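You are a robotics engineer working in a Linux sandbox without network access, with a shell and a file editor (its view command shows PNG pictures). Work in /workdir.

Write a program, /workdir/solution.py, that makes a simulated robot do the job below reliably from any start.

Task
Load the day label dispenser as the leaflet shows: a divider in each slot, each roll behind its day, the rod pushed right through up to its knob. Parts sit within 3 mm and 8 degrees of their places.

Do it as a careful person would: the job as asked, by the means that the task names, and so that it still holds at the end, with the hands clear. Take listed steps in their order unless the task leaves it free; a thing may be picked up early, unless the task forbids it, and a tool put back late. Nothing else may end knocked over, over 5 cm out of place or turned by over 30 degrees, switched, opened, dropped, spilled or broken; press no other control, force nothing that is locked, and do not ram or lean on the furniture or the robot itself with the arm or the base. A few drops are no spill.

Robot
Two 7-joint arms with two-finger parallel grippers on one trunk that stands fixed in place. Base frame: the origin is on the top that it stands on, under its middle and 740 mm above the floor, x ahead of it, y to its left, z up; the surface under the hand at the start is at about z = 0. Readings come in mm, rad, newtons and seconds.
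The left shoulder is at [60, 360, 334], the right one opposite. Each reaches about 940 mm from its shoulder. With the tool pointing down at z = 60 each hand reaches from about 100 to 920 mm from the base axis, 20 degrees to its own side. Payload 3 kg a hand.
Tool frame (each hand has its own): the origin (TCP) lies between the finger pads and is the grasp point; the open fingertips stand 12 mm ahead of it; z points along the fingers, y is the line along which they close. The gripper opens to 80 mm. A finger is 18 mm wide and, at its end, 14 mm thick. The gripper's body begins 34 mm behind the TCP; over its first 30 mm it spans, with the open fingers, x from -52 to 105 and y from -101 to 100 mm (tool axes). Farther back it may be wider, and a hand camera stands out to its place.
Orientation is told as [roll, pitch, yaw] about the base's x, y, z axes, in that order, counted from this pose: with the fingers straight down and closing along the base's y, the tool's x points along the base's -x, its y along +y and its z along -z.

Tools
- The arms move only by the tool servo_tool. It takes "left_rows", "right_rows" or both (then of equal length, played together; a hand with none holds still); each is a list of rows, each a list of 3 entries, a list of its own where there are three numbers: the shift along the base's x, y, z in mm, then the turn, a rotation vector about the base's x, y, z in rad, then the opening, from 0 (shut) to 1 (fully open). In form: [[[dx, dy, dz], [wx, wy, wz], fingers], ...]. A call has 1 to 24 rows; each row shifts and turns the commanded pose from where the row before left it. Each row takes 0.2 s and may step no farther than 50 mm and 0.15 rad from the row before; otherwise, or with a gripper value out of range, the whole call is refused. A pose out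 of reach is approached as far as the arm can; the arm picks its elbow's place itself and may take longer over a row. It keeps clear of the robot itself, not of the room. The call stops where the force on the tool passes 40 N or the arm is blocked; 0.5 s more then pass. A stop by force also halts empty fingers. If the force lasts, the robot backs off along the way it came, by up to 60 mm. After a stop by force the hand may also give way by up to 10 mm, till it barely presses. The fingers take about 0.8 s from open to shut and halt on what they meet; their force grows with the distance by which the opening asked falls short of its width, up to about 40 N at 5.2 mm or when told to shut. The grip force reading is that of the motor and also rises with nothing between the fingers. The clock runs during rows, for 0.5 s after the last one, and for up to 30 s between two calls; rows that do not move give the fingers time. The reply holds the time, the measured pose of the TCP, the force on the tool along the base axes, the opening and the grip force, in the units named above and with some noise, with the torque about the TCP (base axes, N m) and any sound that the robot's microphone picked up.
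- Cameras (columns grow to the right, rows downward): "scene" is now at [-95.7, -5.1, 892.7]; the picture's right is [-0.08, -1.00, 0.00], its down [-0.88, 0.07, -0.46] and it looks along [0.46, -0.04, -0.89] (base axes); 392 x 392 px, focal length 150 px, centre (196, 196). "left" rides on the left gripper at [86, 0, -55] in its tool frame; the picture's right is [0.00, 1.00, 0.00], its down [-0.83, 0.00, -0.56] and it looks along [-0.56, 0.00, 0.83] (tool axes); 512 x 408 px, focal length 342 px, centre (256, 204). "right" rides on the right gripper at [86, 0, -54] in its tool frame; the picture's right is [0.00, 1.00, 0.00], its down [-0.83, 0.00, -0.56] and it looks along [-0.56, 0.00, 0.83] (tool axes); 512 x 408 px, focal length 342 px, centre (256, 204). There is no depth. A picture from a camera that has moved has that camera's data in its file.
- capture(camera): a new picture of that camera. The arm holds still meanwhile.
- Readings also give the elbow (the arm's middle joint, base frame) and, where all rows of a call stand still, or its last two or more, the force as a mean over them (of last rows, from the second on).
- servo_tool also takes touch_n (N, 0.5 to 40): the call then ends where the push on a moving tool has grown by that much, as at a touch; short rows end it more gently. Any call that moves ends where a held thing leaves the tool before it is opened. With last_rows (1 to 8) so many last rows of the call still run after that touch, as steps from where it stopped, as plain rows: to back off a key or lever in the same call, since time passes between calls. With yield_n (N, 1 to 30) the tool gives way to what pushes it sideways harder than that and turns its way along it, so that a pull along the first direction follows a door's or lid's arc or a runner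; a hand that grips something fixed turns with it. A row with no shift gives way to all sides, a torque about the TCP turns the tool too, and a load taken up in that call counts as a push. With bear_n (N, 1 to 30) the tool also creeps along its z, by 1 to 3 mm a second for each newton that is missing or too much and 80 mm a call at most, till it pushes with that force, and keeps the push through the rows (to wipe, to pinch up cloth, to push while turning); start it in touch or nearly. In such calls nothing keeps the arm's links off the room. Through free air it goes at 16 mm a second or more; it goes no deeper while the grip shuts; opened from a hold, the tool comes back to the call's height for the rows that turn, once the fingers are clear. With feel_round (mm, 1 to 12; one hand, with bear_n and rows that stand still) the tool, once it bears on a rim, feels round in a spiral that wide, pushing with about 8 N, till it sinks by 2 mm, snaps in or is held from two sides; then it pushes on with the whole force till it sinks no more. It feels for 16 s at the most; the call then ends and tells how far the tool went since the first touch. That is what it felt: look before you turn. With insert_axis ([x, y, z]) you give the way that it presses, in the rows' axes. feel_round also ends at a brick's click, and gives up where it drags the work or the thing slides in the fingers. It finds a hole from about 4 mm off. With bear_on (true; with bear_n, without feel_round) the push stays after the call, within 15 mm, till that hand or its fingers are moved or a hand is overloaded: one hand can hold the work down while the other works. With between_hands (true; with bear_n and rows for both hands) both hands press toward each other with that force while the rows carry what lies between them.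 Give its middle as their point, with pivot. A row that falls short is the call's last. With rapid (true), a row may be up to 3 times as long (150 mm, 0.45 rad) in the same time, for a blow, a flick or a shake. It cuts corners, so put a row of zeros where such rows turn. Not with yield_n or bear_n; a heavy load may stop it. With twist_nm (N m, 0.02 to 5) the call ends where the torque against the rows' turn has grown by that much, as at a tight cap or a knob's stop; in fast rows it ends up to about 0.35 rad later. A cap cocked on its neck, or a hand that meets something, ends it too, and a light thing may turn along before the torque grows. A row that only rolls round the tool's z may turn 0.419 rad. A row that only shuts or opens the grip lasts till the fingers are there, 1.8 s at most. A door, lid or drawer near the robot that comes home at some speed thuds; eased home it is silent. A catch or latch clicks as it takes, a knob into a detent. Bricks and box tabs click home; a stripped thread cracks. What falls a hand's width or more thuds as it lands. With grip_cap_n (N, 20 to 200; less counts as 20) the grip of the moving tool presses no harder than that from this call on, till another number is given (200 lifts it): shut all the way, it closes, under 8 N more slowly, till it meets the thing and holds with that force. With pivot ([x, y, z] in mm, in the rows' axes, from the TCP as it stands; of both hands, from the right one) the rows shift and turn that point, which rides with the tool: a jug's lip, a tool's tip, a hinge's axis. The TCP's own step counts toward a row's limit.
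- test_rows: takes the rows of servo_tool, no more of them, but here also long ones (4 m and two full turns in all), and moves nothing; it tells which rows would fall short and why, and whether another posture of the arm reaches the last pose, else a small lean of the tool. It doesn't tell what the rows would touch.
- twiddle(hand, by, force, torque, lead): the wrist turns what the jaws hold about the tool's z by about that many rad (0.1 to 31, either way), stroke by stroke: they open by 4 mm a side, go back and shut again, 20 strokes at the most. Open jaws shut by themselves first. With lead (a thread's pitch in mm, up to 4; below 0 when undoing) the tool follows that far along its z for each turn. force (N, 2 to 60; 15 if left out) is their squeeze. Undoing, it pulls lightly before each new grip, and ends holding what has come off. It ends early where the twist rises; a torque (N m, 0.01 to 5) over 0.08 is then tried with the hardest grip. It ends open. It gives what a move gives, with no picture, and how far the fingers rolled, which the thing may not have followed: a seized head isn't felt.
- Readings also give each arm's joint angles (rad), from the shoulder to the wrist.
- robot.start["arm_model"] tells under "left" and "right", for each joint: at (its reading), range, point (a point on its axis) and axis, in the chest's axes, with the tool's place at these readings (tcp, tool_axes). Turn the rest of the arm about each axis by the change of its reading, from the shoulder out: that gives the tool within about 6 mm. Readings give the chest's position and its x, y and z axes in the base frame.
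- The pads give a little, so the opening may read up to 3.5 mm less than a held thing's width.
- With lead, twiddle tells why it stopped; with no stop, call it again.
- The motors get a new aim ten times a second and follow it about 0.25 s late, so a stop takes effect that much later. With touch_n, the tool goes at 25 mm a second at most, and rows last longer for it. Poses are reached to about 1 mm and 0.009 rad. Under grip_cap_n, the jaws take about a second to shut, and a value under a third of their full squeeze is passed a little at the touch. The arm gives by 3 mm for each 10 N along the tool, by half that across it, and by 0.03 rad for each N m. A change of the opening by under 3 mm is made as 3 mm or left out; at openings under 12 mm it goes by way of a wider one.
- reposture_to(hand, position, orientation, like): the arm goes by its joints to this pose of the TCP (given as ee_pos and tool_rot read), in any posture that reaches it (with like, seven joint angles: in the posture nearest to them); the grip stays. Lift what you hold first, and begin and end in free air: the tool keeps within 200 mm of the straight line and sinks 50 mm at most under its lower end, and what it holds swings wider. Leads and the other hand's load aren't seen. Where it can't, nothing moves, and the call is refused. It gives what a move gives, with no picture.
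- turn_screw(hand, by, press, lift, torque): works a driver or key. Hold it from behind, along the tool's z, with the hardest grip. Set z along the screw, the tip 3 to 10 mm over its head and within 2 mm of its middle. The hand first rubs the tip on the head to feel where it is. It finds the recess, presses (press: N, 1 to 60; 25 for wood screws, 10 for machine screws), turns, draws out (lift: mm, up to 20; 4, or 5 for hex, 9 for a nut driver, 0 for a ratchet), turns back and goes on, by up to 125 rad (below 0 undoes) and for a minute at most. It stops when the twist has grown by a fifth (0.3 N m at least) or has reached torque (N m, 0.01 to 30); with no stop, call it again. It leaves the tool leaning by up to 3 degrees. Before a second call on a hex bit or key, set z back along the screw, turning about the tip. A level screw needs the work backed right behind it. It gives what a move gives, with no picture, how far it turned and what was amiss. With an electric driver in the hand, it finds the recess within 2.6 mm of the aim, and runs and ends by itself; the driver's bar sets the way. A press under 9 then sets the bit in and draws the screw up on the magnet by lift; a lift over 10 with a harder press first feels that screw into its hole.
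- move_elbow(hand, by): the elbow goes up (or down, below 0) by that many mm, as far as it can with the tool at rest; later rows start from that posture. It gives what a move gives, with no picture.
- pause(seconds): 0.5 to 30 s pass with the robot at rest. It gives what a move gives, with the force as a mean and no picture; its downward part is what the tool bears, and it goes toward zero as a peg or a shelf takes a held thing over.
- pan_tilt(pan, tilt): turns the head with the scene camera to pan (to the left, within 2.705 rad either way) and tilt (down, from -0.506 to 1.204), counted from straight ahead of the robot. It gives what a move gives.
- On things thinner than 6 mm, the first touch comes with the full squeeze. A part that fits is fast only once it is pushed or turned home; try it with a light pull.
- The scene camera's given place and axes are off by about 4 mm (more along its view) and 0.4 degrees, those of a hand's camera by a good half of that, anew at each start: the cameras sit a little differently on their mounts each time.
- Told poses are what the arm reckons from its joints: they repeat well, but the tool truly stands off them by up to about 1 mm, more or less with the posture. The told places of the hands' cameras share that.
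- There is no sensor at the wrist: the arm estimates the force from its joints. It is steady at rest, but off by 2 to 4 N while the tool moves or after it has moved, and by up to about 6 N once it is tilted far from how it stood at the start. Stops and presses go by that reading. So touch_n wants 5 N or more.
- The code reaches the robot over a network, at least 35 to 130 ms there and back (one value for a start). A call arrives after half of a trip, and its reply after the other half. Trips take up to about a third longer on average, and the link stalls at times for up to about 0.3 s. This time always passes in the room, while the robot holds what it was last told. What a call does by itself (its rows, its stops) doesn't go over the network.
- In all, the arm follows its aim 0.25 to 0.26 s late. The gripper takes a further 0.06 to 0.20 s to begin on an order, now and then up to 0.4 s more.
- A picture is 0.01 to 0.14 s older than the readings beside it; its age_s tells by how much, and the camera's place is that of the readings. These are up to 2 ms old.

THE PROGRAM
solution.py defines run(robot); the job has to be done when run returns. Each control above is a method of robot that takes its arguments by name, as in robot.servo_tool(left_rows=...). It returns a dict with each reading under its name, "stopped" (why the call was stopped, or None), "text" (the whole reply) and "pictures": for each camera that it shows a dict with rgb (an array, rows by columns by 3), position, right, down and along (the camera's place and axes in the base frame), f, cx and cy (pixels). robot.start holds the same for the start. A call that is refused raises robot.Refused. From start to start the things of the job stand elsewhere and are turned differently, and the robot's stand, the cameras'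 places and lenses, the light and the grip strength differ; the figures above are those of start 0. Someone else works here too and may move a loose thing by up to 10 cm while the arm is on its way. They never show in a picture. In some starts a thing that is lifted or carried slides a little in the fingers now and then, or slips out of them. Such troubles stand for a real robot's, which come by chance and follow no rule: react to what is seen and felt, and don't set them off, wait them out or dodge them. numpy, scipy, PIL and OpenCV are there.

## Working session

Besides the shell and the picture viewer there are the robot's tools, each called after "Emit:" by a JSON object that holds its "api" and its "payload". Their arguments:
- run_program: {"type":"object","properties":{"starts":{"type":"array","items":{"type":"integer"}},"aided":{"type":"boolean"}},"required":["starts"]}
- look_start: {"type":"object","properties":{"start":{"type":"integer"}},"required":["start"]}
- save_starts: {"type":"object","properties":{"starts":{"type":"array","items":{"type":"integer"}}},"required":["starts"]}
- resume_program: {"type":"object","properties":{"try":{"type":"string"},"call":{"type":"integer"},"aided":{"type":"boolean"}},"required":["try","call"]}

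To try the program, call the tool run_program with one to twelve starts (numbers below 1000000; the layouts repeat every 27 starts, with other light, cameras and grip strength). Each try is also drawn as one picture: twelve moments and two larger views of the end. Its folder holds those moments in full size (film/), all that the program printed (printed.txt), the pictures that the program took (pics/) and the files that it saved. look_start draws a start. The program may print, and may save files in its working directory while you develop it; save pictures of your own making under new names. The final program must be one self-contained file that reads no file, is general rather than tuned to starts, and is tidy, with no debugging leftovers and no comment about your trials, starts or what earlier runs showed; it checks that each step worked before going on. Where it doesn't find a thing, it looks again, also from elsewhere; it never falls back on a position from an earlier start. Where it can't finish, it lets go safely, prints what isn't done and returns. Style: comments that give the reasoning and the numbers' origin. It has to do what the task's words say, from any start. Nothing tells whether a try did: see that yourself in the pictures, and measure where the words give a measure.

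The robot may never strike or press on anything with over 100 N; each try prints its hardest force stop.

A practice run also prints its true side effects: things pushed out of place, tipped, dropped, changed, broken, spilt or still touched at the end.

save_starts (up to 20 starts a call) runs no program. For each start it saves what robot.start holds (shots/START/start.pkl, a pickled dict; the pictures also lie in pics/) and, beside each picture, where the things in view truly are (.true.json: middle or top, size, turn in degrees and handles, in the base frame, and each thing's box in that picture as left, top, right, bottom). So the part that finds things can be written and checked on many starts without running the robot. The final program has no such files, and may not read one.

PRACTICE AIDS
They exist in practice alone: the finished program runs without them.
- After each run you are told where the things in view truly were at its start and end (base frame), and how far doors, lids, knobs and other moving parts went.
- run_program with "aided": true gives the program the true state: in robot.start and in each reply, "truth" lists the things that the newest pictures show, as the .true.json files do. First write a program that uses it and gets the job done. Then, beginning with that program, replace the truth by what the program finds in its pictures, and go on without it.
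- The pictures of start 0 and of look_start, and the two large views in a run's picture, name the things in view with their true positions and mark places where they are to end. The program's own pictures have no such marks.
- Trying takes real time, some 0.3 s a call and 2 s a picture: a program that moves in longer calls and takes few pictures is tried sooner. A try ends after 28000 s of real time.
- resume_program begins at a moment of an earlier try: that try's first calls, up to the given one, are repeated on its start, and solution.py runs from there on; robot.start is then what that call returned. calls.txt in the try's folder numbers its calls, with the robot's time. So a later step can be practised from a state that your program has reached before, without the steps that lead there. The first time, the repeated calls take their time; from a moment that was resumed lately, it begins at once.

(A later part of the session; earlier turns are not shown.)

Emit:
{"api": "run_program", "payload": {"starts": [1,2,3,4,7,10], "aided": true}}

```text
start 1: the program ran to its end; ended at 268 s after 235 calls; force stops 0; side effects: none; picture: runs/008_start1/film.png
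truly, at the start (base frame, mm): day label dispenser middle [333.0, -83.0, 33.0], turned -99.0 degrees; monday label roll middle [357.0, 198.0, 31.0], turned -90.0 degrees; tuesday label roll middle [232.0, 186.0, 31.0], turned -90.0 degrees; wednesday label roll middle [232.0, 302.0, 31.0], turned -90.0 degrees; thursday label roll middle [357.0, 136.0, 31.0], turned -90.0 degrees; friday label roll middle [232.0, 244.0, 31.0], turned -90.0 degrees; saturday label roll middle [357.0, 260.0, 31.0], turned -90.0 degrees; sunday label roll middle [232.0, 128.0, 31.0], turned -90.0 degrees; roll divider middle [232.0, -295.0, 36.0], turned -90.0 degrees; roll divider middle [232.0, -345.0, 36.0], turned -90.0 degrees; roll divider middle [232.0, -395.0, 36.0], turned -90.0 degrees; roll divider middle [347.0, -295.0, 36.0], turned -90.0 degrees; roll divider middle [347.0, -345.0, 36.0], turned -90.0 degrees; roll divider middle [347.0, -395.0, 36.0], turned -90.0 degrees; dispenser rod middle [327.0, -470.0, 18.0], turned -180.0 degrees; day label leaflet middle [597.0, -90.0, 133.0], turned -90.0 degrees
truly, at the end (base frame, mm): day label dispenser middle [333.0, -83.0, 33.0], turned -99.0 degrees; monday label roll middle [360.0, 15.0, 45.0], turned -99.0 degrees; tuesday label roll middle [354.0, -19.0, 45.0], turned -99.0 degrees; wednesday label roll middle [350.0, -50.0, 58.0], turned -99.0 degrees; thursday label roll middle [343.0, -90.0, 58.0], turned -99.0 degrees; friday label roll middle [337.0, -119.0, 53.0], turned -99.0 degrees; saturday label roll middle [332.0, -151.0, 47.0], turned -99.0 degrees; sunday label roll middle [325.0, -182.0, 45.0], turned -100.0 degrees; roll divider middle [339.0, -105.0, 58.0], turned -99.0 degrees; roll divider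 middle [336.0, -136.0, 52.0], turned -99.0 degrees; roll divider middle [328.0, -167.0, 42.0], turned -99.0 degrees; roll divider middle [354.0, -3.0, 37.0], turned -99.0 degrees; roll divider middle [350.0, -35.0, 37.0], turned -99.0 degrees; roll divider middle [343.0, -75.0, 59.0], turned -99.0 degrees; dispenser rod middle [324.0, -198.0, 45.0], turned -100.0 degrees; day label leaflet middle [597.0, -90.0, 133.0], turned -90.0 degrees
07.3
    in saturday rel [ -4.   0. -25.] yaw -99.0 tilt 23 w 25.7 g 41.7 t 210.6
   placed [ 1.6 -0.2  0. ] -99.0
sunday [232.0, 128.0, 31.0]
    shut sunday rel [-13.   1. -22.] yaw -90.0 tilt 0 w 25.7 g 42.0 t 219.4
    up sunday rel [-14.   0. -22.] yaw -90.0 tilt 0 w 25.7 g 42.0 t 220.9
    over sunday rel [ -4.   1. -26.] yaw -99.0 tilt 23 w 25.7 g 42.3 t 223.1
    in sunday rel [ -4.   1. -25.] yaw -99.0 tilt 23 w 25.7 g 42.0 t 226.4
   placed [-2.3 -0.2  0. ] -99.0
{'name': 'dispenser rod', 'centre': [327.0, -470.0, 18.0], 'size': [282.0, 24.0, 24.0], 'yaw': 180.0, 'tilt': 0, 'foot_top_z': [6.0, 30.0]}
    shut rod rel [24.  0.  0.] yaw -180.0 tilt 1 w 9.1 g 41.5 t 237.3
    up rod rel [24. -0.  0.] yaw -180.0 tilt 1 w 9.1 g 41.8 t 238.7
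   short right [-8.1 48.4  5.7]
   short right [-11.   34.2   6. ]
    over rod rel [19. 15.  0.] yaw -141.0 tilt 1 w 9.1 g 42.0 t 241.6
    front rod rel [ 4. 24. -0.] yaw -99.0 tilt 0 w 9.1 g 42.1 t 243.4
    started rod rel [ 4. 24.  0.] yaw -99.0 tilt 0 w 9.1 g 42.6 t 245.6
    half rod rel [ 4. 24. -0.] yaw -99.0 tilt 0 w 9.1 g 41.5 t 251.9
{'name': 'dispenser rod', 'centre': [324.0, -195.0, 44.0], 'size': [282.0, 24.0, 24.0], 'yaw': -99.0, 'tilt': 2, 'foot_top_z': [27.0, 62.0]}
   short right [-10.8 -54.9  -0.1]
   short right [-10.5 -55.1 -42.1]
80 [  -0.3 -112.    45. ] -99.0 9 [1.5, -2.2, 3.3]
   ! right ['stopped in row 8 (right hand): the force on the tool changed'] [0.7, 1.3, 6.3]
   short right [ 1.4  7.4 -2.7]
42 [  0.3 -96.7  50. ] -100.0 14 [0.7, 1.3, 6.3]
   ! right ['stopped in row 2 (right hand): the force on the tool changed'] [0.7, 0.2, 6.5]
   short right [ 2.  14.2 -2.6]
35 [  0.5 -97.7  50. ] -100.0 14 [0.7, 0.2, 6.5]
   ! right ['stopped in row 3 (right hand): the force on the tool changed'] [1.3, 0.1, 7.5]
   short right [ 2.6 16.4 -2.4]
31 [  0.2 -95.8  51. ] -100.0 15 [1.3, 0.1, 7.5]
monday label roll [  2.4 101.   45. ] -99.0 19
tuesday label roll [ 1.8 66.5 45. ] -99.0 19
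wednesday label roll [ 2.7 35.3 58. ] -99.0 15
thursday label roll [ 2.1 -5.3 58. ] -99.0 18
friday label roll [  0.7 -34.9  53. ] -99.0 17
saturday label roll [  0.7 -67.3  47. ] -99.0 19
sunday label roll [ -1.3 -99.   45. ] -100.0 36
roll divider [  0.5 -20.8  58. ] -99.0 10
roll divider [  2.4 -51.9  52. ] -99.0 8
roll divider [ -0.7 -83.7  42. ] -99.0 2
roll divider [-0.7 82.3 37. ] -99.0 0
roll divider [ 0.4 50.1 37. ] -99.0 2
roll divider [-0.3  9.5 59. ] -99.0 12
dispenser rod [   0.2 -115.    45. ] -100.0 11

start 2: the program ran to its end; ended at 272 s after 229 calls; force stops 0; side effects: none; picture: runs/008_start2/film.png
truly, at the start (base frame, mm): day label dispenser middle [304.0, -99.0, 33.0], turned -94.0 degrees; monday label roll middle [357.0, 198.0, 31.0], turned -90.0 degrees; tuesday label roll middle [232.0, 186.0, 31.0], turned -90.0 degrees; wednesday label roll middle [232.0, 302.0, 31.0], turned -90.0 degrees; thursday label roll middle [357.0, 136.0, 31.0], turned -90.0 degrees; friday label roll middle [232.0, 244.0, 31.0], turned -90.0 degrees; saturday label roll middle [357.0, 260.0, 31.0], turned -90.0 degrees; sunday label roll middle [232.0, 128.0, 31.0], turned -90.0 degrees; roll divider middle [232.0, -295.0, 36.0], turned -90.0 degrees; roll divider middle [232.0, -345.0, 36.0], turned -90.0 degrees; roll divider middle [232.0, -395.0, 36.0], turned -90.0 degrees; roll divider middle [347.0, -345.0, 36.0], turned -90.0 degrees; roll divider middle [347.0, -395.0, 36.0], turned -90.0 degrees; dispenser rod middle [327.0, -470.0, 18.0], turned 180.0 degrees; day label leaflet middle [597.0, -90.0, 133.0], turned -90.0 degrees; black divider tray middle [327.0, -395.0, 10.0], turned -90.0 degrees
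truly, at the end (base frame, mm): day label dispenser middle [304.0, -99.0, 33.0], turned -94.0 degrees; monday label roll middle [322.0, -1.0, 45.0], turned -94.0 degrees; tuesday label roll middle [320.0, -33.0, 45.0], turned -94.0 degrees; wednesday label roll middle [314.0, -64.0, 45.0], turned -94.0 degrees; thursday label roll middle [316.0, -104.0, 62.0], turned -94.0 degrees; friday label roll middle [313.0, -134.0, 57.0], turned -94.0 degrees; saturday label roll middle [310.0, -166.0, 50.0], turned -95.0 degrees; sunday label roll middle [304.0, -198.0, 45.0], turned -96.0 degrees; roll divider middle [314.0, -120.0, 59.0], turned -94.0 degrees; roll divider middle [312.0, -150.0, 52.0], turned -94.0 degrees; roll divider middle [307.0, -182.0, 42.0], turned -94.0 degrees; roll divider middle [319.0, -17.0, 37.0], turned -94.0 degrees; roll divider middle [317.0, -50.0, 37.0], turned -94.0 degrees; roll divider middle [317.0, -89.0, 62.0], turned -94.0 degrees; dispenser rod middle [305.0, -208.0, 47.0], turned -96.0 degrees; white roll tray middle [327.0, 215.0, 6.0], turned -90.0 degrees
0 tilt 23 w 25.8 g 21.4 t 214.1
   placed [1.7 0.6 0. ] -94.0
sunday [232.0, 128.0, 31.0]
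    shut sunday rel [-13.   0. -22.] yaw -90.0 tilt 0 w 25.8 g 21.0 t 223.5
    up sunday rel [-12.   0. -23.] yaw -90.0 tilt 0 w 25.8 g 21.0 t 225.1
    over sunday rel [ -3.   0. -26.] yaw -94.0 tilt 23 w 25.8 g 21.3 t 227.2
    in sunday rel [ -2.   0. -25.] yaw -94.0 tilt 23 w 25.8 g 21.5 t 230.6
   placed [-1.   0.3  0. ] -94.0
{'name': 'dispenser rod', 'centre': [327.0, -470.0, 18.0], 'size': [282.0, 24.0, 24.0], 'yaw': -180.0, 'tilt': 0, 'foot_top_z': [6.0, 30.0]}
    shut rod rel [23.  0.  0.] yaw -180.0 tilt 0 w 9.5 g 20.5 t 241.5
    up rod rel [24.  0. -0.] yaw -180.0 tilt 0 w 9.5 g 20.8 t 242.9
   short right [-8.  34.6  4.8]
   short right [-8.7 31.2  5.3]
    over rod rel [21. 10. -0.] yaw -154.0 tilt 0 w 9.5 g 20.8 t 245.2
    front rod rel [ 1. 24.  0.] yaw -94.0 tilt 0 w 9.5 g 21.4 t 247.4
    started rod rel [ 1. 24. -0.] yaw -94.0 tilt 0 w 9.5 g 21.3 t 249.6
    half rod rel [ 2. 24. -0.] yaw -94.0 tilt 0 w 9.5 g 21.4 t 256.0
{'name': 'dispenser rod', 'centre': [304.0, -214.0, 44.0], 'size': [282.0, 24.0, 24.0], 'yaw': -94.0, 'tilt': 2, 'foot_top_z': [27.0, 61.0]}
   short right [-6.300e+00 -1.025e+02 -1.000e-01]
   short right [ -7.2 -94.4 -37.6]
80 [  -0.8 -115.7   45. ] -95.0 10 [-1.0, 1.0, 4.9]
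   ! right ['stopped in row 6 (right hand): the force on the tool changed'] [-0.7, -2.5, 3.7]
   short right [ 1. 20. -1.]
42 [  -0.7 -116.7   45. ] -96.0 12 [-0.7, -2.5, 3.7]
   ! right ['stopped in row 5 (right hand): the force on the tool changed'] [-0.7, -2.0, 2.6]
   short right [ 0.9 15.8 -3.1]
35 [  -0.7 -102.7   48. ] -96.0 13 [-0.7, -2.0, 2.6]
   ! right ['stopped in row 4 (right hand): the force on the tool changed'] [-0.8, -2.9, 5.9]
   short right [ 0.7 13.8 -3.3]
31 [ -0.1 -97.6  50. ] -96.0 14 [-0.8, -2.9, 5.9]
   short right [-0.3  0.  64. ]
monday label roll [ 2.2 99.  45. ] -94.0 18
tuesday label roll [ 2.5 67.  45. ] -94.0 18
wednesday label roll [-1.4 35.6 45. ] -94.0 18
thursday label roll [ 3.4 -4.2 62. ] -94.0 12
friday label roll [  2.5 -34.3  57. ] -94.0 10
saturday label roll [  1.8 -66.4  50. ] -95.0 19
sunday label roll [ -2.  -98.8  45. ] -96.0 36
roll divider [  2.5 -20.3  59. ] -94.0 14
roll divider [  2.6 -50.3  52. ] -94.0 9
roll divider [ -0.1 -82.6  42. ] -94.0 3
roll divider [ 0.3 82.8 37. ] -94.0 0
roll divider [ 0.7 49.8 37. ] -94.0 0
roll divider [ 3.4 10.9 62. ] -94.0 13
dispenser rod [  -0.3 -108.7   47. ] -96.0 13

start 3: the program ran to its end; ended at 291 s after 240 calls; force stops 0; side effects: none; picture: runs/008_start3/film.png
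truly, at the start (base frame, mm): day label dispenser middle [324.0, -90.0, 33.0], turned -72.0 degrees; monday label roll middle [357.0, 198.0, 31.0], turned -90.0 degrees; tuesday label roll middle [232.0, 186.0, 31.0], turned -90.0 degrees; wednesday label roll middle [232.0, 302.0, 31.0], turned -90.0 degrees; thursday label roll middle [357.0, 136.0, 31.0], turned -90.0 degrees; friday label roll middle [232.0, 244.0, 31.0], turned -90.0 degrees; saturday label roll middle [357.0, 260.0, 31.0], turned -90.0 degrees; sunday label roll middle [232.0, 128.0, 31.0], turned -90.0 degrees; roll divider middle [232.0, -295.0, 36.0], turned -90.0 degrees; roll divider middle [232.0, -345.0, 36.0], turned -90.0 degrees; roll divider middle [232.0, -395.0, 36.0], turned -90.0 degrees; roll divider middle [347.0, -345.0, 36.0], turned -90.0 degrees; roll divider middle [347.0, -395.0, 36.0], turned -90.0 degrees; dispenser rod middle [327.0, -470.0, 18.0], turned 180.0 degrees; day label leaflet middle [597.0, -90.0, 133.0], turned -90.0 degrees; white roll tray middle [327.0, 215.0, 6.0], turned -90.0 degrees
truly, at the end (base frame, mm): day label dispenser middle [324.0, -90.0, 33.0], turned -72.0 degrees; monday label roll middle [304.0, 7.0, 45.0], turned -72.0 degrees; tuesday label roll middle [314.0, -24.0, 45.0], turned -72.0 degrees; wednesday label roll middle [321.0, -57.0, 45.0], turned -72.0 degrees; thursday label roll middle [334.0, -87.0, 45.0], turned -72.0 degrees; friday label roll middle [343.0, -119.0, 45.0], turned -72.0 degrees; saturday label roll middle [355.0, 230.0, 31.0], turned -88.0 degrees; sunday label roll middle [365.0, -181.0, 45.0], turned -72.0 degrees; roll divider middle [337.0, -103.0, 37.0], turned -72.0 degrees; roll divider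 middle [348.0, -134.0, 37.0], turned -72.0 degrees; roll divider middle [357.0, -166.0, 37.0], turned -72.0 degrees; roll divider middle [307.0, -9.0, 37.0], turned -72.0 degrees; roll divider middle [316.0, -41.0, 37.0], turned -72.0 degrees; roll divider middle [327.0, -72.0, 37.0], turned -72.0 degrees; dispenser rod middle [422.0, -354.0, 17.0], turned -123.0 degrees; day label leaflet middle [597.0, -90.0, 133.0], turned -90.0 degrees
: the held thing left the tool; '] [1.4, 1.5, -1.9]
   short left [ -12.6 -291.8   -2.7]
    over saturday rel [ -10.   88. -122.] yaw -88.0 tilt 5 w 0.0 g 34.7 t 228.4
LOST {'name': 'saturday label roll', 'centre': [355.0, 230.0, 31.0], 'size': [26.0, 53.0, 53.0], 'yaw': -88.0, 'tilt': 5, 'foot_top_z': [2.0, 60.0]}
{'name': 'saturday label roll', 'centre': [355.0, 230.0, 31.0], 'size': [26.0, 53.0, 53.0], 'yaw': -88.0, 'tilt': 5, 'foot_top_z': [2.0, 60.0]}
sunday [232.0, 128.0, 31.0]
    shut sunday rel [-12.  -0. -21.] yaw -90.0 tilt 0 w 25.8 g 45.3 t 238.0
    up sunday rel [-12.  -0. -21.] yaw -90.0 tilt 0 w 25.8 g 44.0 t 239.6
    over sunday rel [ -4.  -1. -24.] yaw -72.0 tilt 23 w 25.8 g 44.6 t 241.8
    in sunday rel [ -3.  -1. -24.] yaw -72.0 tilt 23 w 25.8 g 45.1 t 245.4
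   placed [ 2.  -0.2  0. ] -72.0
{'name': 'dispenser rod', 'centre': [327.0, -470.0, 18.0], 'size': [282.0, 24.0, 24.0], 'yaw': 180.0, 'tilt': 0, 'foot_top_z': [6.0, 30.0]}
    shut rod rel [25. -0.  1.] yaw 180.0 tilt 0 w 8.7 g 45.3 t 256.8
    up rod rel [25.  0.  1.] yaw 180.0 tilt 0 w 8.7 g 44.6 t 258.3
   ! right ['stopped in row 7 (right hand): the held thing left the tool;'] [-1.3, 0.3, 0.2]
   short right [ 0.5 -0.5  0.3]
    over rod rel [ -6.  29. -78.] yaw -123.0 tilt 22 w 0.0 g 34.9 t 262.5
    front rod rel [  -4.   20. -106.] yaw -123.0 tilt 22 w 0.0 g 34.4 t 263.6
    started rod rel [   7.  -14. -106.] yaw -123.0 tilt 22 w 0.0 g 34.8 t 265.8
    half rod rel [  46. -136. -107.] yaw -123.0 tilt 22 w 0.0 g 34.6 t 272.4
{'name': 'dispenser rod', 'centre': [422.0, -354.0, 17.0], 'size': [282.0, 24.0, 24.0], 'yaw': -123.0, 'tilt': 22, 'foot_top_z': [1.0, 32.0]}
80 [   2.7 -281.4   17. ] -123.0 22 [0.3, -0.7, 0.4]
42 [   2.7 -281.4   17. ] -123.0 22 [-0.7, -0.5, 0.1]
35 [   2.7 -281.4   17. ] -123.0 22 [-0.4, -1.0, -0.2]
31 [   2.7 -281.4   17. ] -123.0 22 [0.5, -0.5, 0.5]
monday label roll [ 2.1 98.4 45. ] -72.0 20
tuesday label roll [ 2.  65.9 45. ] -72.0 20
wednesday label roll [-1.6 32.3 45. ] -72.0 33
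thursday label roll [ 1.5 -0.2 45. ] -72.0 22
friday label roll [  0.2 -33.5  45. ] -72.0 25
saturday label roll [119.5 294.8  31. ] -88.0 5
sunday label roll [  2.  -99.2  45. ] -72.0 22
roll divider [ -0.6 -16.4  37. ] -72.0 0
roll divider [  0.3 -49.3  37. ] -72.0 0
roll divider [ -1.  -82.5  37. ] -72.0 0
roll divider [-0.  82.3 37. ] -72.0 0
roll divider [-1.4 49.1 37. ] -72.0 0
roll divider [-0.5 16.2 37. ] -72.0 0
dispenser rod [   2.7 -281.4   17. ] -123.0 22

start 4: the program ran to its end; ended at 264 s after 234 calls; force stops 0; side effects: none; picture: runs/008_start4/film.png
truly, at the start (base frame, mm): day label dispenser middle [342.0, -101.0, 33.0], turned -95.0 degrees; monday label roll middle [357.0, 198.0, 31.0], turned -90.0 degrees; tuesday label roll middle [232.0, 186.0, 31.0], turned -90.0 degrees; wednesday label roll middle [232.0, 302.0, 31.0], turned -90.0 degrees; thursday label roll middle [357.0, 136.0, 31.0], turned -90.0 degrees; friday label roll middle [232.0, 244.0, 31.0], turned -90.0 degrees; saturday label roll middle [357.0, 260.0, 31.0], turned -90.0 degrees; sunday label roll middle [232.0, 128.0, 31.0], turned -90.0 degrees; roll divider middle [232.0, -295.0, 36.0], turned -90.0 degrees; roll divider middle [232.0, -345.0, 36.0], turned -90.0 degrees; roll divider middle [347.0, -295.0, 36.0], turned -90.0 degrees; roll divider middle [347.0, -345.0, 36.0], turned -90.0 degrees; roll divider middle [347.0, -395.0, 36.0], turned -90.0 degrees; dispenser rod middle [327.0, -470.0, 18.0], turned 180.0 degrees; day label leaflet middle [597.0, -90.0, 133.0], turned -90.0 degrees; white roll tray middle [327.0, 215.0, 6.0], turned -90.0 degrees
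truly, at the end (base frame, mm): day label dispenser middle [342.0, -100.0, 33.0], turned -95.0 degrees; monday label roll middle [362.0, -3.0, 45.0], turned -95.0 degrees; tuesday label roll middle [359.0, -35.0, 45.0], turned -95.0 degrees; wednesday label roll middle [356.0, -68.0, 45.0], turned -95.0 degrees; thursday label roll middle [353.0, -99.0, 45.0], turned -95.0 degrees; friday label roll middle [357.0, -126.0, 52.0], turned -95.0 degrees; saturday label roll middle [481.0, -169.0, 27.0], turned -89.0 degrees; sunday label roll middle [462.0, -228.0, 13.0], turned 105.0 degrees; roll divider middle [333.0, -144.0, 28.0], turned 175.0 degrees; roll divider middle [345.0, -152.0, 58.0], turned -102.0 degrees; roll divider middle [343.0, -184.0, 38.0], turned -95.0 degrees; roll divider middle [358.0, -19.0, 37.0], turned -95.0 degrees; roll divider middle [355.0, -52.0, 37.0], turned -95.0 degrees; roll divider middle [353.0, -84.0, 37.0], turned -95.0 degrees; dispenser rod middle [336.0, -292.0, 35.0], turned -94.0 degrees; day label leaflet middle [597.0, -90.0, 133.0], turned -90.0 degrees
.9
    over sunday rel [ -2.   1. -24.] yaw -95.0 tilt 23 w 25.8 g 38.9 t 222.1
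   ! left ['stopped in row 3 (left hand): the force on the tool changed '] [0.9, -0.7, 1.1]
   short left [  0.4  -0.1 -39.7]
    in sunday rel [ -2.   0. -24.] yaw -95.0 tilt 23 w 25.8 g 38.8 t 224.4
   placed [ 3.2  6.7 36. ] -78.0
{'name': 'dispenser rod', 'centre': [327.0, -470.0, 18.0], 'size': [282.0, 24.0, 24.0], 'yaw': 180.0, 'tilt': 0, 'foot_top_z': [6.0, 30.0]}
    shut rod rel [23.  0.  0.] yaw 180.0 tilt 1 w 9.1 g 38.8 t 235.5
    up rod rel [23.  1.  0.] yaw 180.0 tilt 1 w 9.1 g 39.1 t 236.9
    over rod rel [ 3. 22.  1.] yaw -96.0 tilt 1 w 9.1 g 39.1 t 240.7
    front rod rel [ 3. 23.  0.] yaw -95.0 tilt 1 w 9.1 g 38.8 t 241.9
    started rod rel [ 3. 23.  0.] yaw -95.0 tilt 1 w 9.1 g 39.2 t 244.2
   ! right ['stopped in row 15 (right hand): the force on the tool change'] [0.1, -0.9, -1.5]
   short right [ 5.3 65.9 -0.1]
    half rod rel [ 2. 23.  0.] yaw -95.0 tilt 1 w 9.1 g 38.8 t 247.8
DISP [342.0, -100.0, 33.0] -95.0
{'name': 'dispenser rod', 'centre': [336.0, -282.0, 39.0], 'size': [282.0, 24.0, 24.0], 'yaw': -95.0, 'tilt': 5, 'foot_top_z': [14.0, 63.0]}
   ! right ['stopped in row 6 (right hand): the force on the tool changed'] [-1.1, -1.2, -0.5]
   short right [ 5.7 62.5 -0.7]
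80 [   0.9 -180.8   39. ] -95.0 5 [-1.1, -1.2, -0.5]
   ! right ['stopped in row 3 (right hand): the force on the tool changed'] [-0.2, -1.7, 2.6]
   short right [ 8.8 97.3 -0.9]
42 [   0.9 -180.8   39. ] -95.0 5 [-0.2, -1.7, 2.6]
   ! right ['stopped in row 3 (right hand): the force on the tool changed'] [-1.3, -1.9, 3.1]
   short right [  8.5 103.1  -1. ]
35 [   1.9 -180.7   39. ] -94.0 6 [-1.3, -1.9, 3.1]
   ! right ['stopped in row 2 (right hand): the force on the tool changed'] [-1.2, -2.1, 4.3]
   short right [  8.7 105.4  -1.1]
31 [   1.1 -182.8   39. ] -94.0 5 [-1.2, -2.1, 4.3]
monday label roll [ 2.6 98.4 45. ] -95.0 20
tuesday label roll [ 2.4 66.2 45. ] -95.0 19
wednesday label roll [ 2.3 33.1 45. ] -95.0 20
thursday label roll [ 2.  2. 45.] -95.0 18
friday label roll [  8.3 -24.6  52. ] -95.0 15
saturday label roll [135.6 -56.6  27. ] -89.0 85
sunday label roll [ 121.8 -117.1   13. ] 105.0 90
roll divider [-14.  -44.6  28. ] 175.0 90
roll divider [ -1.4 -51.5  58. ] -102.0 29
roll divider [ -0.6 -83.6  38. ] -95.0 2
roll divider [-0.  82.1 37. ] -95.0 0
roll divider [-0.1 49.  37. ] -95.0 0
roll divider [ 0.7 16.9 37. ] -95.0 0
dispenser rod [   1.9 -191.8   35. ] -94.0 7

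start 7: the program ran to its end; ended at 278 s after 217 calls; force stops 0; side effects: none; picture: runs/008_start7/film.png
truly, at the start (base frame, mm): day label dispenser middle [300.0, -98.0, 33.0], turned -84.0 degrees; monday label roll middle [357.0, 198.0, 31.0], turned -90.0 degrees; tuesday label roll middle [232.0, 186.0, 31.0], turned -90.0 degrees; wednesday label roll middle [232.0, 302.0, 31.0], turned -90.0 degrees; thursday label roll middle [357.0, 136.0, 31.0], turned -90.0 degrees; friday label roll middle [232.0, 244.0, 31.0], turned -90.0 degrees; saturday label roll middle [357.0, 260.0, 31.0], turned -90.0 degrees; sunday label roll middle [232.0, 128.0, 31.0], turned -90.0 degrees; roll divider middle [232.0, -295.0, 36.0], turned -90.0 degrees; roll divider middle [232.0, -345.0, 36.0], turned -90.0 degrees; roll divider middle [232.0, -395.0, 36.0], turned -90.0 degrees; roll divider middle [347.0, -295.0, 36.0], turned -90.0 degrees; roll divider middle [347.0, -345.0, 36.0], turned -90.0 degrees; roll divider middle [347.0, -395.0, 36.0], turned -90.0 degrees; dispenser rod middle [327.0, -470.0, 18.0], turned 180.0 degrees; day label leaflet middle [597.0, -90.0, 133.0], turned -90.0 degrees
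truly, at the end (base frame, mm): day label dispenser middle [300.0, -98.0, 33.0], turned -84.0 degrees; monday label roll middle [300.0, 3.0, 45.0], turned -84.0 degrees; tuesday label roll middle [304.0, -32.0, 45.0], turned -84.0 degrees; wednesday label roll middle [307.0, -65.0, 45.0], turned -84.0 degrees; thursday label roll middle [311.0, -97.0, 45.0], turned -84.0 degrees; friday label roll middle [315.0, -129.0, 45.0], turned -84.0 degrees; saturday label roll middle [318.0, -162.0, 45.0], turned -81.0 degrees; sunday label roll middle [322.0, -195.0, 45.0], turned -84.0 degrees; roll divider middle [311.0, -113.0, 37.0], turned -84.0 degrees; roll divider middle [314.0, -146.0, 37.0], turned -84.0 degrees; roll divider middle [318.0, -179.0, 37.0], turned -84.0 degrees; roll divider middle [300.0, -15.0, 37.0], turned -84.0 degrees; roll divider middle [304.0, -48.0, 37.0], turned -84.0 degrees; roll divider middle [308.0, -80.0, 37.0], turned -84.0 degrees; dispenser rod middle [309.0, -104.0, 44.0], turned -84.0 degrees; white roll tray middle [327.0, 215.0, 6.0], turned -90.0 degrees
6.] yaw -84.0 tilt 23 w 25.9 g 34.9 t 189.6
    in friday rel [ -4.  -0. -25.] yaw -84.0 tilt 23 w 25.9 g 34.7 t 193.9
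   placed [2.8 0.6 0. ] -84.0
saturday [357.0, 260.0, 31.0]
    shut saturday rel [-12.   0. -22.] yaw -90.0 tilt 0 w 25.9 g 34.5 t 203.1
    up saturday rel [-12.  -0. -22.] yaw -90.0 tilt 0 w 25.9 g 35.3 t 204.7
    over saturday rel [ -2.  -1. -26.] yaw -84.0 tilt 23 w 25.9 g 35.1 t 208.1
    in saturday rel [ -3.  -1. -26.] yaw -84.0 tilt 23 w 25.9 g 35.2 t 212.5
   placed [2.3 0.5 0. ] -81.0
sunday [232.0, 128.0, 31.0]
    shut sunday rel [-12.  -0. -22.] yaw -90.0 tilt 0 w 25.9 g 35.0 t 222.3
    up sunday rel [-12.  -0. -23.] yaw -90.0 tilt 0 w 25.9 g 34.6 t 223.9
    over sunday rel [ -3.  -0. -26.] yaw -84.0 tilt 23 w 25.9 g 35.6 t 226.2
    in sunday rel [ -3.  -0. -25.] yaw -84.0 tilt 23 w 25.9 g 35.7 t 229.8
   placed [2.8 0.2 0. ] -84.0
{'name': 'dispenser rod', 'centre': [327.0, -470.0, 18.0], 'size': [282.0, 24.0, 24.0], 'yaw': -180.0, 'tilt': 0, 'foot_top_z': [6.0, 30.0]}
    shut rod rel [24.  0.  0.] yaw -180.0 tilt 0 w 9.1 g 35.3 t 242.4
    up rod rel [25. -0.  0.] yaw -180.0 tilt 0 w 9.1 g 34.6 t 243.8
    over rod rel [-2. 24.  0.] yaw -84.0 tilt 0 w 9.1 g 35.0 t 247.6
    front rod rel [-2. 24.  0.] yaw -84.0 tilt 0 w 9.1 g 34.6 t 248.8
    started rod rel [-2. 24.  0.] yaw -84.0 tilt 0 w 9.1 g 35.2 t 251.0
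    half rod rel [-3. 24.  0.] yaw -84.0 tilt 0 w 9.1 g 35.1 t 257.7
{'name': 'dispenser rod', 'centre': [321.0, -211.0, 44.0], 'size': [282.0, 24.0, 24.0], 'yaw': -84.0, 'tilt': 2, 'foot_top_z': [27.0, 61.0]}
80 [  0.7 -52.3  43. ] -84.0 1 [0.4, -1.2, -0.7]
42 [  0.7 -14.1  44. ] -84.0 0 [0.1, -0.6, -1.0]
35 [ 0.4 -7.  44. ] -84.0 0 [-0.7, -1.7, -1.1]
   ! right ['stopped in row 1 (right hand): the force on the tool changed'] [0.8, -3.1, -0.5]
   short right [-1.3  4.6  0.9]
31 [-0.6 -6.9 44. ] -84.0 0 [0.8, -3.1, -0.5]
monday label roll [  1.7 100.4  45. ] -84.0 22
tuesday label roll [ 2.  65.2 45. ] -84.0 19
wednesday label roll [ 1.5 32.1 45. ] -84.0 18
thursday label roll [ 2.1 -0.2 45. ] -84.0 19
friday label roll [  2.8 -32.4  45. ] -84.0 19
saturday label roll [  2.3 -65.5  45. ] -81.0 19
sunday label roll [  2.8 -98.8  45. ] -84.0 20
roll divider [  0.5 -16.1  37. ] -84.0 0
roll divider [  0.  -49.2  37. ] -84.0 0
roll divider [  0.5 -82.4  37. ] -84.0 0
roll divider [-0.2 82.5 37. ] -84.0 0
roll divider [ 0.3 49.3 37. ] -84.0 0
roll divider [ 0.9 17.1 37. ] -84.0 0
dispenser rod [-0.6 -6.9 44. ] -84.0 0

start 10: the program ran to its end; ended at 299 s after 246 calls; force stops 0; side effects: none; picture: runs/008_start10/film.png
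truly, at the start (base frame, mm): day label dispenser middle [323.0, -91.0, 33.0], turned -85.0 degrees; monday label roll middle [357.0, 198.0, 31.0], turned -90.0 degrees; tuesday label roll middle [232.0, 186.0, 31.0], turned -90.0 degrees; wednesday label roll middle [232.0, 302.0, 31.0], turned -90.0 degrees; thursday label roll middle [357.0, 136.0, 31.0], turned -90.0 degrees; friday label roll middle [232.0, 244.0, 31.0], turned -90.0 degrees; saturday label roll middle [357.0, 260.0, 31.0], turned -90.0 degrees; sunday label roll middle [232.0, 128.0, 31.0], turned -90.0 degrees; roll divider middle [232.0, -295.0, 36.0], turned -90.0 degrees; roll divider middle [232.0, -345.0, 36.0], turned -90.0 degrees; roll divider middle [232.0, -395.0, 36.0], turned -90.0 degrees; roll divider middle [347.0, -295.0, 36.0], turned -90.0 degrees; roll divider middle [347.0, -345.0, 36.0], turned -90.0 degrees; roll divider middle [347.0, -395.0, 36.0], turned -90.0 degrees; dispenser rod middle [327.0, -470.0, 18.0], turned -180.0 degrees; day label leaflet middle [597.0, -90.0, 133.0], turned -90.0 degrees
truly, at the end (base frame, mm): day label dispenser middle [323.0, -91.0, 33.0], turned -85.0 degrees; monday label roll middle [357.0, 200.0, 31.0], turned -90.0 degrees; tuesday label roll middle [327.0, -24.0, 45.0], turned -85.0 degrees; wednesday label roll middle [330.0, -57.0, 45.0], turned -85.0 degrees; thursday label roll middle [333.0, -88.0, 45.0], turned -85.0 degrees; friday label roll middle [336.0, -123.0, 45.0], turned -85.0 degrees; saturday label roll middle [340.0, -156.0, 45.0], turned -85.0 degrees; sunday label roll middle [343.0, -188.0, 45.0], turned -85.0 degrees; roll divider middle [333.0, -107.0, 37.0], turned -85.0 degrees; roll divider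 middle [335.0, -139.0, 37.0], turned -85.0 degrees; roll divider middle [339.0, -172.0, 37.0], turned -85.0 degrees; roll divider middle [324.0, -8.0, 37.0], turned -85.0 degrees; roll divider middle [326.0, -41.0, 37.0], turned -85.0 degrees; roll divider middle [330.0, -74.0, 37.0], turned -85.0 degrees; dispenser rod middle [332.0, -97.0, 44.0], turned -85.0 degrees; day label leaflet middle [597.0, -90.0, 133.0], turned -90.0 degrees
 [-14.   0. -23.] yaw -90.0 tilt 0 w 25.8 g 24.1 t 210.1
    over friday rel [ -4.   0. -26.] yaw -85.0 tilt 23 w 25.8 g 24.4 t 212.5
    in friday rel [ -4.   0. -26.] yaw -85.0 tilt 23 w 25.8 g 23.7 t 216.1
   placed [ 1.3 -0.  -0. ] -85.0
saturday [357.0, 260.0, 31.0]
    shut saturday rel [-12.   0. -22.] yaw -90.0 tilt 0 w 25.8 g 24.3 t 225.4
    up saturday rel [-13.   0. -22.] yaw -90.0 tilt 0 w 25.8 g 24.1 t 227.0
    over saturday rel [ -2.   1. -26.] yaw -85.0 tilt 23 w 25.8 g 24.3 t 229.8
    in saturday rel [ -2.   0. -25.] yaw -85.0 tilt 23 w 25.8 g 24.3 t 233.3
   placed [ 2.4 -0.2 -0. ] -85.0
sunday [232.0, 128.0, 31.0]
    shut sunday rel [-13.   0. -22.] yaw -90.0 tilt 0 w 25.8 g 24.2 t 243.4
    up sunday rel [-13.   1. -23.] yaw -90.0 tilt 0 w 25.8 g 23.9 t 245.1
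    over sunday rel [ -2.   0. -33.] yaw -85.0 tilt 25 w 25.8 g 23.5 t 247.3
    in sunday rel [ -2.   1. -33.] yaw -85.0 tilt 25 w 25.8 g 24.2 t 250.8
   placed [ 2.6  0.6 -0. ] -85.0
{'name': 'dispenser rod', 'centre': [328.0, -473.0, 18.0], 'size': [282.0, 24.0, 24.0], 'yaw': -180.0, 'tilt': 0, 'foot_top_z': [6.0, 30.0]}
    shut rod rel [24. -0.  0.] yaw -180.0 tilt 1 w 9.3 g 24.3 t 263.5
    up rod rel [24.  0. -0.] yaw -180.0 tilt 1 w 9.3 g 23.5 t 264.9
    over rod rel [-3. 24. -0.] yaw -85.0 tilt 1 w 9.3 g 24.0 t 268.9
    front rod rel [-2. 23.  1.] yaw -85.0 tilt 1 w 9.3 g 23.8 t 270.2
    started rod rel [-2. 23.  0.] yaw -85.0 tilt 1 w 9.3 g 23.9 t 272.6
    half rod rel [-2. 24. -0.] yaw -85.0 tilt 1 w 9.3 g 23.4 t 279.2
{'name': 'dispenser rod', 'centre': [343.0, -205.0, 44.0], 'size': [282.0, 24.0, 24.0], 'yaw': -85.0, 'tilt': 2, 'foot_top_z': [27.0, 62.0]}
80 [  0.5 -53.   43. ] -85.0 1 [0.5, -1.3, 0.5]
42 [ -0.2 -15.8  44. ] -85.0 0 [0.1, -2.3, 1.3]
35 [ 0.4 -8.8 44. ] -85.0 0 [1.4, -0.5, 0.5]
   short right [-2.2  4.1  0.4]
31 [-0.5 -6.8 44. ] -85.0 0 [0.5, -6.3, 1.1]
monday label roll [ 50.3 286.9  31. ] -90.0 28
tuesday label roll [ 0.9 66.4 45. ] -85.0 22
wednesday label roll [ 1.  33.3 45. ] -85.0 22
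thursday label roll [ 1.3  2.1 45. ] -85.0 22
friday label roll [  1.3 -33.   45. ] -85.0 22
saturday label roll [  2.4 -66.2  45. ] -85.0 20
sunday label roll [  2.6 -98.4  45. ] -85.0 24
roll divider [ -0.3 -16.8  37. ] -85.0 0
roll divider [ -1.1 -48.9  37. ] -85.0 0
roll divider [ -0.  -82.1  37. ] -85.0 0
roll divider [-0.7 82.6 37. ] -85.0 0
roll divider [-1.6 49.5 37. ] -85.0 0
roll divider [-0.4 16.3 37. ] -85.0 1
dispenser rod [-0.5 -6.8 44. ] -85.0 0
```

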